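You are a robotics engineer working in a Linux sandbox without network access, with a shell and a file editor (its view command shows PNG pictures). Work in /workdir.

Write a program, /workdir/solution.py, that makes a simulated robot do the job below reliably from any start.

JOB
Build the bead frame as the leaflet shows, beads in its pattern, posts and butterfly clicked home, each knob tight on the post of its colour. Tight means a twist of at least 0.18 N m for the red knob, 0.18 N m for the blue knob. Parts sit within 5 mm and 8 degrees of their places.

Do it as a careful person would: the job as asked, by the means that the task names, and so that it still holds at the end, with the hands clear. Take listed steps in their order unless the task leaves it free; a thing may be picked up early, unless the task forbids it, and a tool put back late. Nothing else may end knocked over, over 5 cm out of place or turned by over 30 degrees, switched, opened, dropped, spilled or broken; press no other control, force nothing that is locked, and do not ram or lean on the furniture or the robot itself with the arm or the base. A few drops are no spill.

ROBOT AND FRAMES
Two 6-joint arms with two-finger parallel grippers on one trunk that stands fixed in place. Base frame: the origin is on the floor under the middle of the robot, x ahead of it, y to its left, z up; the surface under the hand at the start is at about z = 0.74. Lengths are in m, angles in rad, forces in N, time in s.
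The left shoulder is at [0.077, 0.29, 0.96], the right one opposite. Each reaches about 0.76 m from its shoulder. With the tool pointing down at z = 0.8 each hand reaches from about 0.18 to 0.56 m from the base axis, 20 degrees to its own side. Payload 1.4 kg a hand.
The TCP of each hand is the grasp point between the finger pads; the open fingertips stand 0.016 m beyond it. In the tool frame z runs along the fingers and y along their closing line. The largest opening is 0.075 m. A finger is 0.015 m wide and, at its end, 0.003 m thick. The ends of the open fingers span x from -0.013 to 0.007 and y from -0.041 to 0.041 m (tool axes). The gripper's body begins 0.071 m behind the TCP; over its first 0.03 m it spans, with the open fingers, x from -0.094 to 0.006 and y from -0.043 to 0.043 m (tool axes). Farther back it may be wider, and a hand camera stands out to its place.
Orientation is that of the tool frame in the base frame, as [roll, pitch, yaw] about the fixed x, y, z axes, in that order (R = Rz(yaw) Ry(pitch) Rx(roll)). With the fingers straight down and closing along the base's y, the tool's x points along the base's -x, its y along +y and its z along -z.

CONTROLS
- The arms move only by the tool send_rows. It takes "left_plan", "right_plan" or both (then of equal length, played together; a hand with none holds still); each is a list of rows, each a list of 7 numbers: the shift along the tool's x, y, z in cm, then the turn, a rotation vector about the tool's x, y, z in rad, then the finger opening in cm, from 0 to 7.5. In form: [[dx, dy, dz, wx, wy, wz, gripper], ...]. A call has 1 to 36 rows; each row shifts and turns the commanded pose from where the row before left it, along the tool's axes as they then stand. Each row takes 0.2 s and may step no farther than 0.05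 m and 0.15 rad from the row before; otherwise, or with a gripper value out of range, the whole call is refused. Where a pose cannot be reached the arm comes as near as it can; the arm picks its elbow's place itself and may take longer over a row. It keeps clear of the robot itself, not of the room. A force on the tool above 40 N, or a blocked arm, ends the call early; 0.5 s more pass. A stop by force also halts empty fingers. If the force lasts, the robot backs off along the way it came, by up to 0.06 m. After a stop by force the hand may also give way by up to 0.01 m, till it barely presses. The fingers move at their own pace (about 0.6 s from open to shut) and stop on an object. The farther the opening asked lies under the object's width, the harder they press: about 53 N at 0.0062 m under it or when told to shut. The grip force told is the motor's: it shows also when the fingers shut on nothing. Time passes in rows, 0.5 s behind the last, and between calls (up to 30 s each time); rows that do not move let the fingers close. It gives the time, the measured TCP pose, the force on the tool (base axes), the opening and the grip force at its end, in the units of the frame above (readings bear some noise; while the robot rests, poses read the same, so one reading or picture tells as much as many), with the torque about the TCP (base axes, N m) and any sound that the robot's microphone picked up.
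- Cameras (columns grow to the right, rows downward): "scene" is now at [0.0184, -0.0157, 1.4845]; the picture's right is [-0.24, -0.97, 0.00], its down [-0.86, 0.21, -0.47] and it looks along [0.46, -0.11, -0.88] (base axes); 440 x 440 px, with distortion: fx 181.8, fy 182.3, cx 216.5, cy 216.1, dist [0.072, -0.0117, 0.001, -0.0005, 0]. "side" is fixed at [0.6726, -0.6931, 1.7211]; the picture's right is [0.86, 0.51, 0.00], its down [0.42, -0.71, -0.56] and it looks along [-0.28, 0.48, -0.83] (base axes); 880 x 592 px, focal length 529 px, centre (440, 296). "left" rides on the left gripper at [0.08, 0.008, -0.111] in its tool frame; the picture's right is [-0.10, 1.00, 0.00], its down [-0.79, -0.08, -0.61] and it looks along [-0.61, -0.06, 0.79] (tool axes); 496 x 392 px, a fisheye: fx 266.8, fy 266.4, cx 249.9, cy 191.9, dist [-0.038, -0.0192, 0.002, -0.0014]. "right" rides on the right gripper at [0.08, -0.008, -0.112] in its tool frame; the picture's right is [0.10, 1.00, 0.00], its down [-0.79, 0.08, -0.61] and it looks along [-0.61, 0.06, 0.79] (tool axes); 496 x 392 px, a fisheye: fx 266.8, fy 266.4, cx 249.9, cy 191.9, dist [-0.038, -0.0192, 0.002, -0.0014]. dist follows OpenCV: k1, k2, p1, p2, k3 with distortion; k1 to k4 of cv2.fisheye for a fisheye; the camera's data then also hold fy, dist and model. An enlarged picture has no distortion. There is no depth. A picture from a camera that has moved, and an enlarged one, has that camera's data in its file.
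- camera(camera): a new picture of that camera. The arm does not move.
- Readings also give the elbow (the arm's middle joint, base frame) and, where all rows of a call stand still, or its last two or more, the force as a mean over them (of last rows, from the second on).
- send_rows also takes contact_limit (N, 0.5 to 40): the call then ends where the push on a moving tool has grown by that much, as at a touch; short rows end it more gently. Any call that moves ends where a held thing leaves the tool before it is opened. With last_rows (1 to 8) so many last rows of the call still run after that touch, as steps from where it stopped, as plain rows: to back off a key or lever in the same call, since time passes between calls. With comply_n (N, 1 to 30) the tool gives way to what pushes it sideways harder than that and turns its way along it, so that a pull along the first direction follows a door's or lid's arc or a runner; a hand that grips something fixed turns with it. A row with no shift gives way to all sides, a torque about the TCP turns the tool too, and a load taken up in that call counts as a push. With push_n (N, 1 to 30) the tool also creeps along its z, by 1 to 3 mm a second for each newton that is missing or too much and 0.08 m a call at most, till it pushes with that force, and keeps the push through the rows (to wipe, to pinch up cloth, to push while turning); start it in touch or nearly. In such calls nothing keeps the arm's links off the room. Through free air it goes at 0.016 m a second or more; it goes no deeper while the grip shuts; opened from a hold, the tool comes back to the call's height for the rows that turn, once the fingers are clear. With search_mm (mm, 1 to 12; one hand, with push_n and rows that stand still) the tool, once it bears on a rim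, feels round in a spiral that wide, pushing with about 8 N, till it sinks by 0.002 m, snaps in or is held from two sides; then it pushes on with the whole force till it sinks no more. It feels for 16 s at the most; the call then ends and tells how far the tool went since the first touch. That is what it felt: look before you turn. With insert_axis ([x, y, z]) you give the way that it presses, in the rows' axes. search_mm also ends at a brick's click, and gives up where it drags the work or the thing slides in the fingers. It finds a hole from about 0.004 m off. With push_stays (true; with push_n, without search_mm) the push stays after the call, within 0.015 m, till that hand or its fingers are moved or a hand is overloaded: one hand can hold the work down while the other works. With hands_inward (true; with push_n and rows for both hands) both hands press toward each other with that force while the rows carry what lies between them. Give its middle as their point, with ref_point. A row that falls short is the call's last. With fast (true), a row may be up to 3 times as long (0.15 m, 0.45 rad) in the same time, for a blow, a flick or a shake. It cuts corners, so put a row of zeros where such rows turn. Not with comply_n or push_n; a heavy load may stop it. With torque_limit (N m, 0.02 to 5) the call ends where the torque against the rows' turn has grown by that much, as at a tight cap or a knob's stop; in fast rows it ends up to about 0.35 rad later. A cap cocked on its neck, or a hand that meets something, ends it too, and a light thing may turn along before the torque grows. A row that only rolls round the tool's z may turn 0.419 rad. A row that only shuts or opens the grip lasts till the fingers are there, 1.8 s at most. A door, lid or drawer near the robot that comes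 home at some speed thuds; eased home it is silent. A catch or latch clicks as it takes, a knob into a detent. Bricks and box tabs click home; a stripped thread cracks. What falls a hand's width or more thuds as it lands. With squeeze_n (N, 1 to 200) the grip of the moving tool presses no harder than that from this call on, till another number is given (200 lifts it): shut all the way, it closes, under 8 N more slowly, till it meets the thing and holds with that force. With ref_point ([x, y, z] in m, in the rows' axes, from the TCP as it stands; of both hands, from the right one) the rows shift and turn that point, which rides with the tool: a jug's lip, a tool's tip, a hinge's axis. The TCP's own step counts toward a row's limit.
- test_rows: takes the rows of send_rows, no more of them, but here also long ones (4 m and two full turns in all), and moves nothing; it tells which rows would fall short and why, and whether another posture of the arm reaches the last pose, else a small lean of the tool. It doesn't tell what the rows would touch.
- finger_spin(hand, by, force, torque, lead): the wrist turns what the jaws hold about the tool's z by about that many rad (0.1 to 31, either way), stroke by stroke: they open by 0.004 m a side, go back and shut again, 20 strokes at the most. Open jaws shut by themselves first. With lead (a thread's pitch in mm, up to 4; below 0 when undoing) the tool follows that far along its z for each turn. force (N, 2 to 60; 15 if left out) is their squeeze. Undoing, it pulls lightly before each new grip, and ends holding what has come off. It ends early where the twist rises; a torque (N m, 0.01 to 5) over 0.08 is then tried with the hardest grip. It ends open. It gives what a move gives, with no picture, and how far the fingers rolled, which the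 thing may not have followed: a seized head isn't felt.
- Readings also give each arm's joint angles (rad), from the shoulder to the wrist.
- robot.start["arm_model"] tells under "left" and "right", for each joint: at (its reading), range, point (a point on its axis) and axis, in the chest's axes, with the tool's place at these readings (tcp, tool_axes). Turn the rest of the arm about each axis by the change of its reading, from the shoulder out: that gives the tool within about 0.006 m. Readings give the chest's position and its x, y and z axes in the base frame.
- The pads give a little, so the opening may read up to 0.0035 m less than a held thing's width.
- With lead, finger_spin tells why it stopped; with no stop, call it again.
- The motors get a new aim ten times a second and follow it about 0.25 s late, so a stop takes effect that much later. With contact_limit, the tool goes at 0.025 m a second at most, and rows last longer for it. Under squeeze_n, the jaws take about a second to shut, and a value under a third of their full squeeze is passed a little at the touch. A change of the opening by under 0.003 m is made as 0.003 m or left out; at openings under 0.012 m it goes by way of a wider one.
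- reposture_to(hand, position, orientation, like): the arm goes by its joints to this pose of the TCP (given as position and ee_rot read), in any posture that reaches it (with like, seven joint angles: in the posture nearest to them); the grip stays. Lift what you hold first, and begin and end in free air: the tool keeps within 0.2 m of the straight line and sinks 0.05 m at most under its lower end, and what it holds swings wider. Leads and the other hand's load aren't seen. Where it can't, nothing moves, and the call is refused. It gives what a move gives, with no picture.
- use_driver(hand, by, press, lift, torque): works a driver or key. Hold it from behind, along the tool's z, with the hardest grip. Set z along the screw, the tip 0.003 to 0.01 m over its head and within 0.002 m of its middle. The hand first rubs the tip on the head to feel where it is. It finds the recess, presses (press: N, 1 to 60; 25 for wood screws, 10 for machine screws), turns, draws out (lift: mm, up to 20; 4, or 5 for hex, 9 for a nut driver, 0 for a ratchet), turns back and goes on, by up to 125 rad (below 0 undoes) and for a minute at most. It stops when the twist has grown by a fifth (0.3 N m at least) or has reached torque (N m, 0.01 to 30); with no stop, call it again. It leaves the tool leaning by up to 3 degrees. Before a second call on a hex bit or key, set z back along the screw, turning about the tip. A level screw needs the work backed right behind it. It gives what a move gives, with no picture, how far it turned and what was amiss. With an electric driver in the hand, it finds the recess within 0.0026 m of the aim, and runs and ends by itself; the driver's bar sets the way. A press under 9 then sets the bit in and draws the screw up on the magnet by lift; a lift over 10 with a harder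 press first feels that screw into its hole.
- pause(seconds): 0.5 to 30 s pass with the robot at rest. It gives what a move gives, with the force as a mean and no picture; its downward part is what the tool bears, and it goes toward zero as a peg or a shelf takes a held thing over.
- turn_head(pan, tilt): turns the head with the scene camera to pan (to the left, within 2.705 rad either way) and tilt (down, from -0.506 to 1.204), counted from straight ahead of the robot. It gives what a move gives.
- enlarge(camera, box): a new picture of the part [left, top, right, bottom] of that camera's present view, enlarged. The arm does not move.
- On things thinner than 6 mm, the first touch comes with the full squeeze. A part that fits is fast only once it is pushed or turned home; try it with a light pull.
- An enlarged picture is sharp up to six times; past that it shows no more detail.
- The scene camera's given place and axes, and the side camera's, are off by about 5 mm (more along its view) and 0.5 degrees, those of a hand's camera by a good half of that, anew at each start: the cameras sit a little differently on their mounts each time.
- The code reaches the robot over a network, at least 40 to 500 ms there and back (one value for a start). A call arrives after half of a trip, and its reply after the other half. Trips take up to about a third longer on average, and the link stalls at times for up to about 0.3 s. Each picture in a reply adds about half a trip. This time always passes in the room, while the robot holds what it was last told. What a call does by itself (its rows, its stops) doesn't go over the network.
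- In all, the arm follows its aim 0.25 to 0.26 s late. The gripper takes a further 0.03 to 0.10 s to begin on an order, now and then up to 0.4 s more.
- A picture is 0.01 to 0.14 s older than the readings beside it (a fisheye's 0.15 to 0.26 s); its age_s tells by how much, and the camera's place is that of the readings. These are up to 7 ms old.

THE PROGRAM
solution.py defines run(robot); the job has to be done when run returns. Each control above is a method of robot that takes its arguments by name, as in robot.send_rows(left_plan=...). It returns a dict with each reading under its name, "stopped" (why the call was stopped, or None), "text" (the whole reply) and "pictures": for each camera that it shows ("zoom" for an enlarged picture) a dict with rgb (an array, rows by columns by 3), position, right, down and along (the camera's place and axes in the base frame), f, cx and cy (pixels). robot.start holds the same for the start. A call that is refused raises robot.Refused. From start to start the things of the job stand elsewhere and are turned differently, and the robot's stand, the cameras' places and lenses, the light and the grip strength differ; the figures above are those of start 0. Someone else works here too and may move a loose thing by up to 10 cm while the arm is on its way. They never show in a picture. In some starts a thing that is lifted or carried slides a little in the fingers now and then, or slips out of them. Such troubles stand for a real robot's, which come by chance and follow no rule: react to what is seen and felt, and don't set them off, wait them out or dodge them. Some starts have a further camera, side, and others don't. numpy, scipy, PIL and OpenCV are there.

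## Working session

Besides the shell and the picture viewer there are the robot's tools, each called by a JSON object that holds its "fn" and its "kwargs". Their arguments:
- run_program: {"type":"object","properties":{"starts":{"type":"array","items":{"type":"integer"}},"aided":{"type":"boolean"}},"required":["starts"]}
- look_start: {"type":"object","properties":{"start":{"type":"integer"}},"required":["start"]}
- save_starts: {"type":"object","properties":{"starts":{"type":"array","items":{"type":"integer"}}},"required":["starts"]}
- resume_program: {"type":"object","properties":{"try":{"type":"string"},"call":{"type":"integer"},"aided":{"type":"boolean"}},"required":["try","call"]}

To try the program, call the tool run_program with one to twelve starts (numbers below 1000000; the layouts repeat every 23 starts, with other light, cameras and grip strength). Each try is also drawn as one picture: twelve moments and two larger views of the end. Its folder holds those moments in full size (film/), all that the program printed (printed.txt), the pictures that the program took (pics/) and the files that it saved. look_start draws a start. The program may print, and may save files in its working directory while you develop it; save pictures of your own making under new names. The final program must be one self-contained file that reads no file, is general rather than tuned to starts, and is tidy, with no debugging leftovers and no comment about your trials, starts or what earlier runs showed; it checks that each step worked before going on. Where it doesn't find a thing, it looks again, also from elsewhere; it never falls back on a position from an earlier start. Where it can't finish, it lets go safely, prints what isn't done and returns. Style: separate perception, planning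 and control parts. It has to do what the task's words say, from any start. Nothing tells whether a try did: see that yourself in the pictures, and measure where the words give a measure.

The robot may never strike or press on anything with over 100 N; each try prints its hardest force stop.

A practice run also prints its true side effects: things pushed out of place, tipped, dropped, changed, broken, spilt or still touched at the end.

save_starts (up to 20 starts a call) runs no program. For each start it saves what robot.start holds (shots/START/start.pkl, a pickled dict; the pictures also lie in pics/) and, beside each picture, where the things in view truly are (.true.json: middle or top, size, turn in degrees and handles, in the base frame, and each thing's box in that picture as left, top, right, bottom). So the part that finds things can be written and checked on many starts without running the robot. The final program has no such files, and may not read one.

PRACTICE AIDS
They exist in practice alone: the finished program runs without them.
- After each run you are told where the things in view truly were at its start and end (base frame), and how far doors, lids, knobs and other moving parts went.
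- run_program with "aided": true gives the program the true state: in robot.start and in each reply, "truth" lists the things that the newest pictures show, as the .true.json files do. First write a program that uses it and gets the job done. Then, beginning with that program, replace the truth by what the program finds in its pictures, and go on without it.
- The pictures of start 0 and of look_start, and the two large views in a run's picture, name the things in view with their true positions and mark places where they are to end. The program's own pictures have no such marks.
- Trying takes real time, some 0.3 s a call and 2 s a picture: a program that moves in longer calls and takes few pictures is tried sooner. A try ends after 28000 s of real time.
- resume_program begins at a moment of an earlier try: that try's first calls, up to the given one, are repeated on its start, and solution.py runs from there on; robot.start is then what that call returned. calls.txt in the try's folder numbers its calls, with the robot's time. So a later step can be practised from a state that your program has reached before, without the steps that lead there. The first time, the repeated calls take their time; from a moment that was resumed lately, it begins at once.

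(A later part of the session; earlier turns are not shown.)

```bash
cd /workdir && wc src/*.py && cat build.sh
```

```text
   144    603   4798 src/a_geometry.py
   145   1052   7781 src/b_parts.py
   194   1287   9616 src/c_robot.py
   402   2759  21958 src/d_vision.py
   265   1891  14424 src/e_survey.py
   518   3653  29711 src/f_planning.py
   203   1062  10213 src/g_control.py
   347   1939  17718 src/h_workshop.py
   409   1990  19319 src/i_job.py
  2627  16236 135538 total
#!/bin/bash
# ./build.sh [dev files] [runs/X/ckNNNN.pkl]: joins src/*.py into solution.py (and dev/sol.py for offline tests)
cd /workdir
python3 - "$@" <<'PY'
import sys,glob,base64,zlib
s='\n\n'.join(open(f).read().rstrip('\n')+'\n' for f in sorted(glob.glob('src/*.py')))
open('dev/sol.py','w').write(s)
if not sys.argv[1:]: s=''.join(l for l in s.splitlines(True) if not l.lstrip().startswith('log('))
if sys.argv[1:]!=['-n']:
    for f in sys.argv[1:]:
        if f.endswith('.pkl'): s+=f"\nRESUME=({base64.b64encode(zlib.compress(open(f,'rb').read()))!r},{int(f[-8:-4])})\n"
        else: s+='\n\n'+open(f).read()
    open('solution.py','w').write(s)
    compile(s,'solution.py','exec')
PY
```

```bash
cd /workdir && cat src/a_geometry.py src/b_parts.py src/c_robot.py
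```

```text
"""Builds the bead frame with a two-armed robot.

The file has these parts: geometry, the shapes of the parts, the model of the robot,
perception, planning, control, and the job itself.
"""
import functools
import itertools

import cv2
import numpy as np
from scipy.linalg import eigh
from scipy.optimize import least_squares
from scipy.sparse.csgraph import dijkstra
from scipy.spatial import ConvexHull
from scipy.spatial.transform import Rotation

# ======================================================================================
# Geometry. A pose is a 4 x 4 matrix; lengths are in metres and angles in radians.
# ======================================================================================

TABLE = 0.74
X, Y, Z = np.eye(3)
DEG = np.pi / 180


def frame(position=(0, 0, 0), axes=np.eye(3)):
    pose = np.eye(4)
    pose[:3, :3] = axes
    pose[:3, 3] = position
    return pose


def shift(x=0.0, y=0.0, z=0.0):
    return frame((x, y, z))


def turn(vector):
    return frame(axes=cv2.Rodrigues(np.asarray(vector, float))[0])


def flat(x, y, yaw, z=TABLE):
    """An upright pose."""
    return shift(x, y, z) @ turn(Z * yaw)


def inverse(pose):
    return frame(-pose[:3, :3].T @ pose[:3, 3], pose[:3, :3].T)


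def apply(pose, points):
    return points @ np.swapaxes(pose[..., :3, :3], -1, -2) + (
        pose[:3, 3] if pose.ndim == 2 else pose[..., None, :3, 3])


def rotation_vector(axes):
    return Rotation.from_matrix(axes).as_rotvec()


def nudged(pose, step):
    """The pose shifted by step[:3] and turned about its origin by step[3:], in outer axes."""
    return frame(pose[:3, 3] + step[:3], turn(step[3:])[:3, :3] @ pose[:3, :3])


def difference(pose, origin):
    """The step that nudges origin to pose."""
    return np.r_[pose[:3, 3] - origin[:3, 3], rotation_vector(pose[:3, :3] @ origin[:3, :3].T)]


def gap(a, b):
    """The distance and the angle between two poses."""
    step = difference(a, b)
    return np.linalg.norm(step[:3]), np.linalg.norm(step[3:])


def between(a, b, count):
    """Evenly spaced poses after a, ending at b."""
    step = difference(b, a)
    return np.array([nudged(a, step * (i + 1) / count) for i in range(count)])


def unit(vector):
    return vector / np.linalg.norm(vector, axis=-1, keepdims=True)


def heading(pose):
    return np.arctan2(pose[1, 0], pose[0, 0])


def level(pose):
    """The upright pose on the table under this one."""
    return flat(*pose[:2, 3], heading(pose))


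def lean(pose):
    return np.arccos(np.clip(pose[2, 2], -1, 1))


FACETS = unit(np.array([d for d in itertools.product((1, 0, -1), repeat=3) if d > (0, 0, 0)], float))


class Solid:
    """A convex body: exact corners for outlines, and 26 bounding planes for distances and rays."""

    def __init__(self, corners, colour=None):
        self.corners = np.asarray(corners, float)
        self.colour = colour
        reach = self.corners @ FACETS.T
        self.low, self.high = reach.min(0), reach.max(0)
        self.bounds = np.array(list(itertools.product(*zip(self.corners.min(0), self.corners.max(0)))))

    def distance(self, points):
        reach = points @ FACETS.T
        return np.maximum(reach - self.high, self.low - reach).max(-1)

    def hides(self, eye, points, grow):
        start, run = FACETS @ eye, (points - eye) @ FACETS.T + 1e-12
        a, b = (self.low - grow - start) / run, (self.high + grow - start) / run
        enter, leave = np.minimum(a, b).max(1), np.maximum(a, b).min(1)
        return (enter < leave) & (enter < 1) & (leave > 0)


def block(centre, size, colour=None, rounding=0.0):
    signs = np.array(list(itertools.product((-1, 1), repeat=3)))
    bulge = rounding * FACETS[(FACETS >= 0).all(1)] if rounding else np.zeros((1, 3))
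    return Solid(np.vstack([centre + s * (np.array(size) / 2 - rounding + bulge) for s in signs]), colour)


def turned(profile, colour=None, centre=(0, 0, 0), sides=40):
    """A body of revolution about z; the profile lists (radius, height)."""
    angles = np.arange(sides) * 2 * np.pi / sides
    rings = [np.c_[r * np.cos(angles), r * np.sin(angles), np.full(sides, z)] for r, z in profile]
    return Solid(np.vstack(rings) + centre, colour)


def skin(solids, spacing):
    """Points on the surface of the solids, about one for each cell of the given size."""
    points = [solid.corners for solid in solids]
    for solid in solids:
        for triangle in solid.corners[ConvexHull(solid.corners).simplices]:
            n = int(1.5 * np.linalg.norm(triangle - np.roll(triangle, 1, 0), axis=1).max() / spacing) + 1
            i, j = np.triu_indices(n + 1)
            points.append(np.c_[i, j - i, n - j] / n @ triangle)
    points = np.vstack(points)
    return points[np.unique(np.round(points / spacing), axis=0, return_index=True)[1]]
# ======================================================================================
# The parts. Each has its origin at the middle of its foot, z up, x along its length.
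# ======================================================================================

ROD_PLACES = (-0.064, 0.0, 0.064)       # along the base, from its red end
POST_PLACES = {"red": -0.135, "blue": 0.135}
BASE_TOP, BEAD_HEIGHT, ROD_LENGTH, ROD_DEPTH = 0.044, 0.035, 0.162, 0.023
TENON, POST_TOP, STUD_TOP, RAIL_HEIGHT, KNOB_HEIGHT, PEG = 0.022, 0.149, 0.189, 0.028, 0.021, 0.014
STAND_TOP = 0.030
STAND_DEPTH = {"rod": 0.024, "red post": TENON, "blue post": TENON, "butterfly": PEG}
BEAD_COLOURS = {"ball": "red", "cube": "yellow", "drum": "green"}


class Shape:
    """What is known about one kind of part.

    holes: (centre, outward axis, radius) of the dark openings.
    pinches: (point, closing axis, width, cost) of the ways to hold it.
    order: how many equal places it has in a full turn about z; two_ended: alike upside down.
    rests: the turns under which it lies still on the table.
    marks: flat dark openings whose outlines show in close-ups.
    """

    def __init__(self, solids, holes=(), pinches=(), order=1, two_ended=False, rests=((0, 0, 0),), marks=()):
        self.solids, self.holes, self.pinches, self.order = solids, holes, pinches, order
        self.details = solids + list(marks)
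        self.corners = np.vstack([solid.corners for solid in solids])
        self.centre = (self.corners.min(0) + self.corners.max(0)) / 2
        self.radius = np.linalg.norm(self.corners - self.centre, axis=1).max()
        self.tall = self.centre[2] > 0.05
        self.skin = skin(solids, 0.008) if pinches else None
        flips = [np.eye(4)] + [shift(z=2 * self.centre[2]) @ turn(X * np.pi)] * two_ended
        self.twins = np.array([flip @ turn(Z * 2 * np.pi * i / order) for flip in flips for i in range(order)])
        self.rests = []
        for vector in rests:
            pose = turn(np.array(vector) * DEG) @ frame(-self.centre)
            self.rests.append(shift(z=-apply(pose, self.corners)[:, 2].min()) @ pose)


def across(count, height, width, cost=0.0):
    """Pinches through the z axis, evenly spread over a half turn."""
    return [(Z * height, np.array([np.cos(a), np.sin(a), 0]), width, cost) for a in np.arange(count) * np.pi / count]


def along_bar(places, height, width):
    return [(np.array([x, 0, height]), Y, width, 12 * abs(x)) for x in places]


def bead_shape(solid, width, order):
    bore = [(Z * BEAD_HEIGHT, Z, 0.0065), (Z * 0, -Z, 0.0065)]
    pinches = across(min(order // 2, 12), BEAD_HEIGHT / 2, width) + across(min(order // 2, 12), 0.025, width, 1.0)
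    pinches += [(np.array([0, 0, BEAD_HEIGHT / 2]), Z, BEAD_HEIGHT, 3.0)]
    return Shape([solid], bore, pinches, order, True, [(0, 0, 0), (0, 90, 0)])


def post_shape(colour):
    """Its glossy top mirrors the room, so it counts as having no colour."""
    solids = [block(Z * (TENON + POST_TOP - 0.010) / 2, (0.026, 0.026, POST_TOP - 0.010 - TENON), colour, 0.003),
              block(Z * (POST_TOP - 0.007), (0.026, 0.026, 0.014)),
              block(Z * TENON / 2, (0.018, 0.018, TENON)),
              turned([(0.004, POST_TOP), (0.004, STUD_TOP)], sides=12)]
    pinches = across(2, 0.136, 0.026) + across(2, 0.120, 0.026, 0.3) + across(2, 0.095, 0.026, 0.6)
    return Shape(solids, (), pinches, 4, rests=[(0, 0, 0), (0, 90, 0)])


def knob_shape(colour):
    heights = (0.0076, KNOB_HEIGHT)
    angles = np.linspace(-13, 13, 5) * DEG
    lobe = (0.0166 + 0.0011 * np.cos(8 * angles)) * np.exp(1j * angles)
    lobes = [Solid([(p.real, p.imag, z) for p in np.r_[lobe, -lobe] * 1j ** (i / 2) for z in heights], colour)
             for i in range(4)]
    solids = [turned([(0.0158, z) for z in heights], colour)] + lobes + [turned([(0.009, 0), (0.009, 0.0076)], sides=12)]
    return Shape(solids, [(Z * 0, -Z, 0.004)], across(12, 0.015, 0.034), 8, rests=[(0, 0, 0), (180, 0, 0), (0, 90, 0)])


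def butterfly_shape():
    def wing(middle, long, short, slope, side):
        angles = np.arange(20) * np.pi / 10
        rim = middle + (long * np.cos(angles) + 1j * short * np.sin(angles)) * np.exp(1j * slope * DEG)
        return Solid([(side * p.real, y, PEG + p.imag) for p in rim for y in (-0.0054, 0.0054)], "purple")

    ovals = [(0.0193 + 0.0373j, 0.0148, 0.0104, 43), (0.0136 + 0.0149j, 0.0131, 0.0112, -52)]
    solids = [wing(*oval, side) for oval in ovals for side in (-1, 1)]
    solids += [block(Z * (PEG + 0.0195), (0.010, 0.015, 0.039), None, 0.003), block(Z * PEG / 2, (0.014, 0.008, PEG))]
    pinches = [(Z * (PEG + 0.028), Y, 0.015, 0.0), (Z * (PEG + 0.040), X, 0.064, 1.0)]
    return Shape(solids, (), pinches, 2, rests=[(90, 0, 0)])


def make_shapes():
    ball = [(np.sqrt(0.0215 ** 2 - z * z), z + BEAD_HEIGHT / 2) for z in 0.0215 * np.sin(np.linspace(-0.951, 0.951, 13))]
    drum = [(0.019, 0), (0.021, 0.002), (0.021, 0.033), (0.019, BEAD_HEIGHT)]
    rod = [(0.004, 0), (0.005, 0.001), (0.005, ROD_LENGTH - 0.001), (0.004, ROD_LENGTH)]
    feet = [block((x, 0, 0.006), (0.048, 0.15, 0.012), colour, 0.0035) for colour, x in POST_PLACES.items()]
    rail_holes = [(np.array([x, 0, RAIL_HEIGHT]), Z, 0.004) for x in (-0.135, 0, 0.135)]
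    rail_marks = [turned([(0.0045, RAIL_HEIGHT)], "dark", X * x, 20) for x in POST_PLACES.values()]
    rail_marks += [block(Z * RAIL_HEIGHT, (0.0145, 0.0085, 0), "dark")]
    shapes = {
        "base": Shape([block(Z * 0.028, (0.34, 0.05, 0.032), "wood", 0.002)] + feet,
                      pinches=along_bar((0, -0.03, 0.03, -0.06, 0.06), 0.033, 0.05)),
        "stand": Shape([block(Z * STAND_TOP / 2, (0.21, 0.06, STAND_TOP), "wood")],
                       pinches=along_bar((0, -0.03, 0.03), 0.021, 0.06), order=2),
        "rail": Shape([block(Z * RAIL_HEIGHT / 2, (0.316, 0.04, RAIL_HEIGHT), "wood")], rail_holes,
                      along_bar((0, -0.03, 0.03, -0.06, 0.06), 0.019, 0.04), 2,
                      rests=[(0, 0, 0), (90, 0, 0), (180, 0, 0)], marks=rail_marks),
        "rod": Shape([turned(rod, "wood", sides=24)], (),
                     [pinch for z, cost in ((0.112, 0), (0.081, 0.3), (0.05, 0)) for pinch in across(12, z, 0.010, cost)],
                     24, True, [(0, 90, 0)]),
        "ball": bead_shape(turned(ball, "red"), 0.043, 24),
        "drum": bead_shape(turned(drum, "green"), 0.042, 24),
        "cube": bead_shape(block(Z * BEAD_HEIGHT / 2, (BEAD_HEIGHT,) * 3, "yellow", 0.003), BEAD_HEIGHT, 4),
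        "butterfly": butterfly_shape(),
    }
    for colour in POST_PLACES:
        shapes[colour + " post"] = post_shape(colour)
        shapes[colour + " knob"] = knob_shape(colour)
    return shapes


SHAPES = make_shapes()
KIT = {"base": 1, "rail": 1, "stand": 2, "red post": 1, "blue post": 1, "butterfly": 1, "rod": 3,
       "cube": 3, "drum": 3, "ball": 3, "red knob": 1, "blue knob": 1}

SHEET = (0.420, 0.297)                   # the leaflet leans back on a prop; x points into it
SHEET_POSE = shift(z=0.005) @ turn(Y * 30 * DEG)
SHAPES["leaflet"] = Shape([Solid([(x, y * SHEET[0] / 2, z) for x, z in ((0, 0), (0, 0.005), (0.149, 0.263), (0.19, 0))
                                  for y in (-1, 1)])])


class Thing:
    """A part on the table, in a hand, or built in (then seat is its pose on the base)."""

    def __init__(self, kind, pose):
        self.kind, self.shape, self.pose, self.seat = kind, SHAPES[kind], pose, None
        self.merit, self.failed_grasps = 1.0, []

    @property
    def centre(self):
        return apply(self.pose, self.shape.centre)

    def bodies(self):
        return [(self.pose, solid) for solid in self.shape.solids]


def bodies_of(things):
    return [body for thing in things for body in thing.bodies()]
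# ======================================================================================
# The model of the robot.
# ======================================================================================

SIDES = {"left": -1, "right": 1}
DOWN = np.diag([-1.0, 1.0, -1.0])
UPPER_ARM, FOREARM, WRIST_DROP = 0.264, np.array([0.245, 0, 0.06]), 0.074
STRAIGHT = np.arctan2(FOREARM[2], FOREARM[0])        # the elbow's angle when the arm is stretched out
WRIST_TO_TCP = np.array([0.044, 0, 0.1663])
JOINT_RANGE = np.array([[-1.7, 1.7], [-0.6, 2.059], [0.30, 2.6], [-1.536, 1.536], [0.035, 3.107], [-2.059, 2.059]])
STIFFNESS = np.array([400, 400, 400, 11, 11, 9])     # of the joints, in N m per radian
PARKED = np.array([-1.6, -0.1, 1.75, 1.4, 1.57, 0.0])
WAITING = np.array([-0.35, -0.05, 1.7, 1.2, 1.57, 0.0])
HEAD = (-0.15, 1.0)                      # pan and tilt that show the whole table
HOME = np.array([0.0, 0.26, 1.64, 1.24, 1.57, 0.0])
WIDEST, FINGERTIP = 0.075, 0.016
CAMERA_PLACE = np.array([0.08, 0, -0.111])


def shoulder(hand):
    return np.array([0.06, -0.3 * SIDES[hand], 0.96])


def spins(axis, angles):
    """Rotation matrices about the x, y or z axis (0, 1, 2) for an array of angles."""
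    i, j = (axis + 1) % 3, (axis + 2) % 3
    axes = np.zeros(np.shape(angles) + (3, 3))
    axes[..., axis, axis] = 1
    axes[..., i, i] = axes[..., j, j] = np.cos(angles)
    axes[..., j, i] = np.sin(angles)
    axes[..., i, j] = -np.sin(angles)
    return axes


def forward(hand, joints):
    """Tool poses for joint angles, and the places of the shoulder, elbow, forearm's end, wrist and wrist motor."""
    side, q = SIDES[hand], np.moveaxis(np.asarray(joints, float), -1, 0)
    plane = spins(2, side * q[0])
    root = shoulder(hand) + 0.02 * plane[..., 0]
    elbow = root + UPPER_ARM * (plane @ spins(1, q[1]))[..., 2]
    end = elbow + plane @ spins(1, q[1] + q[2] - np.pi / 2) @ FOREARM
    link = plane @ spins(1, q[1] + q[2] + q[3] - np.pi)
    wrist = end - WRIST_DROP * link[..., 2]
    tool = np.zeros(q.shape[1:] + (4, 4))
    tool[..., :3, :3] = link @ spins(0, side * (np.pi / 2 - q[4])) @ spins(2, -side * q[5]) @ DOWN
    tool[..., :3, 3] = wrist + tool[..., :3, :3] @ WRIST_TO_TCP
    tool[..., 3, 3] = 1
    return tool, (root, elbow, end, wrist, wrist + 0.065 * link[..., 0])


def solve_joints(hand, tools):
    """Joint angles for tool poses; out of reach, the elbow comes out straight and so out of range."""
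    side = SIDES[hand]
    wrist = tools[..., :3, 3] - tools[..., :3, :3] @ WRIST_TO_TCP - shoulder(hand)
    azimuth = np.arctan2(wrist[..., 1], wrist[..., 0])
    m = spins(2, -azimuth) @ tools[..., :3, :3] @ DOWN
    pitch = np.arctan2(m[..., 0, 2], m[..., 2, 2])
    roll = -np.arcsin(np.clip(m[..., 1, 2], -1, 1))
    yaw = np.arctan2(m[..., 1, 0], m[..., 1, 1])
    out = np.hypot(wrist[..., 0], wrist[..., 1]) - 0.02 + WRIST_DROP * np.sin(pitch)
    up = wrist[..., 2] + WRIST_DROP * np.cos(pitch)
    length = np.linalg.norm(FOREARM)
    bend = np.arccos(np.clip((out ** 2 + up ** 2 - UPPER_ARM ** 2 - length ** 2) / (2 * UPPER_ARM * length), -1, 1))
    lift = np.arctan2(out, up) - np.arctan2(length * np.sin(bend), UPPER_ARM + length * np.cos(bend))
    elbow = bend + STRAIGHT
    return np.stack([side * azimuth, lift, elbow, pitch + np.pi - lift - elbow, np.pi / 2 - side * roll, -side * yaw], -1)


def gravity_torques(hand, joints):
    """Rough torques of the arm's own weight about the three pitch joints, which bend under them."""
    tool, (root, elbow, end, wrist, _) = forward(hand, joints)
    outward = spins(2, SIDES[hand] * np.asarray(joints)[..., 0])[..., 0]
    masses = [(1.2, (root + elbow) / 2), (1.0, (elbow + end) / 2), (0.45, (end + wrist) / 2),
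              (1.05, wrist + 0.05 * tool[..., :3, 2])]
    return np.stack([sum(9.81 * mass * ((place - pivot) * outward).sum(-1) for mass, place in masses[i:])
                     for i, pivot in enumerate((root, elbow, end))], -1)


def joint_effects(hand, joints):
    """The tool's nudge for a radian of each joint, as rows."""
    side, (tool, (root, elbow, end, wrist, motor)) = SIDES[hand], forward(hand, joints)
    sideways = spins(2, side * joints[..., 0])[..., 1]
    axes = np.stack([0 * root + side * Z, *[sideways] * 3, -side * unit(motor - wrist), side * tool[..., :3, 2]], -2)
    levers = tool[..., None, :3, 3] - np.stack([0 * root + shoulder(hand), root, elbow, end, wrist, wrist], -2)
    return np.concatenate([np.cross(axes, levers), axes], -1)


def joint_rates(hand, joints, velocity):
    """The joints' rates that shift the tool with this velocity, damped where the elbow is nearly straight."""
    effects = joint_effects(hand, joints)
    normal = effects @ np.swapaxes(effects, -1, -2) + 1e-4 * np.eye(6)
    return np.linalg.solve(normal, (effects[..., :3] @ velocity)[..., None])[..., 0]


class ArmModel:
    """The true arm, and how it differs from its readings.

    The errors are the joints' offsets and bending, the camera's mount, a shift of the tool and a tilt of the
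    arm's root. The shift acts through the joints, and counts from what makes the readings right in the home posture.
    """

    EXPECTED = np.r_[np.zeros(6), 0.0015, 0.0025, 0.006, np.zeros(11)]
    DOUBT = np.r_[0.01, 0.015, 0.015, 0.045, 0.03, 0.045, 0.001, 0.0015, 0.003,
                  [0.0025] * 3, [0.004] * 3, [0.002] * 3, 0.01, 0.01]

    def __init__(self, hand, mount):
        self.hand, self.given_mount = hand, mount
        self.set_errors(self.EXPECTED)

    def set_errors(self, errors):
        self.errors, self.mount = errors, nudged(self.given_mount, errors[9:15])
        self.root = frame(shoulder(self.hand)) @ turn(np.r_[errors[18:], 0]) @ frame(-shoulder(self.hand))
        self.shift = errors[15:18] + (forward(self.hand, HOME)[0] - self.tool(self.bent(HOME)))[:3, 3]

    def bent(self, read):
        joints = read + self.errors[:6]
        joints[..., 1:4] += self.errors[6:9] * gravity_torques(self.hand, read)
        return joints

    def true_joints(self, read):
        joints = self.bent(read)
        return joints + joint_rates(self.hand, joints, self.shift)

    def rough_reading(self, joints):
        return solve_joints(self.hand, frame(-self.shift) @ forward(self.hand, joints)[0]) - self.errors[:6]

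    def reading(self, joints):
        """The tool poses that are read in these true postures."""
        read = self.rough_reading(joints)
        for _ in range(10):
            read[..., 2] = np.maximum(read[..., 2], STRAIGHT + 0.15)
            read = read + 0.8 * (joints - self.true_joints(read))
        return forward(self.hand, read)[0]

    def tool(self, joints):
        return self.root @ forward(self.hand, joints)[0]

    def solve(self, tools):
        return solve_joints(self.hand, inverse(self.root) @ tools)

    def slack(self, joints):
        """How far the nearest joint is from the end of its range, truly or by its reading.

        A shift toward the shoulder keeps the true elbow from getting straight.
        """
        read = self.rough_reading(joints)
        elbow = 3.4 * (read[..., 2] + self.errors[2] - STRAIGHT - 0.707 * (joints[..., 2] - STRAIGHT)) - 0.1
        margins = np.minimum(np.minimum(joints, read) - JOINT_RANGE[:, 0], JOINT_RANGE[:, 1] - np.maximum(joints, read))
        return np.minimum(margins.min(-1), np.minimum(elbow, read[..., 2] - STRAIGHT - 0.17))

    def reach(self, points):
        """The level distance of points from the shoulder, counting what the shift takes from the arm's length."""
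        ways = np.asarray(points)[..., :2] - shoulder(self.hand)[:2]
        return np.linalg.norm(ways, axis=-1) + np.maximum(0, -2 * unit(ways) @ self.shift[:2])


FINGER = [(0.006, 0.016, 0.003), (-0.008, 0.016, 0.003), (0.006, -0.008, 0.006), (-0.028, -0.008, 0.006),
          (0.006, -0.035, 0.017), (-0.050, -0.035, 0.017), (0.006, -0.052, 0.029), (-0.075, -0.052, 0.029),
          (0.006, -0.066, 0.029), (-0.094, -0.066, 0.029), (-0.094, -0.060, 0.029)]      # x, z, thickness
PALM = [block((-0.044, 0, -0.076), (0.100, 0.090, 0.028)),
        turned([(0.031, -0.17), (0.031, -0.09)], centre=(-0.044, 0, 0), sides=12)]


def gripper_solids(opening):
    """The fingers, the palm and the motor in the tool frame."""
    fingers = []
    for side in (-1, 1):
        for part in (FINGER[:4], FINGER[2:]):
            fingers.append(Solid([(x, side * (opening / 2 + y), z) for x, z, thickness in part for y in (0, thickness)]))
    return fingers + PALM


def camera_solids(hand):
    """The hand's camera and its bracket in the tool frame."""
    y = -0.008 * SIDES[hand]
    return [block((0.03, y / 2, -0.115), (0.09, 0.014, 0.010)), block((0.086, y, -0.116), (0.028, 0.024, 0.028))]


def arm_bodies(model, joints, opening):
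    """The links and the gripper of an arm in this posture."""
    points = apply(model.root, np.array(forward(model.hand, joints)[1]))
    bodies = [(model.tool(joints), solid) for solid in gripper_solids(opening) + camera_solids(model.hand)]
        axis, length = unit(b - a), np.linalg.norm(b - a)
        side = unit(np.cross(axis, (1, 2, 3)))
        bodies.append((frame(a, np.c_[side, np.cross(axis, side), axis]), turned([(0.05, -0.04), (0.05, length + 0.04)], sides=8)))
    return bodies


def trunk_bodies(hand):
    """The platform, the head's pole and this arm's own root."""
    solids = [block((0.03, 0, 0.86), (0.24, 0.85, 0.07)), block((-0.02, 0, 1.2), (0.08, 0.08, 0.7)),
              block(shoulder(hand), (0.10, 0.10, 0.14))]
    return [(np.eye(4), solid) for solid in solids]
```

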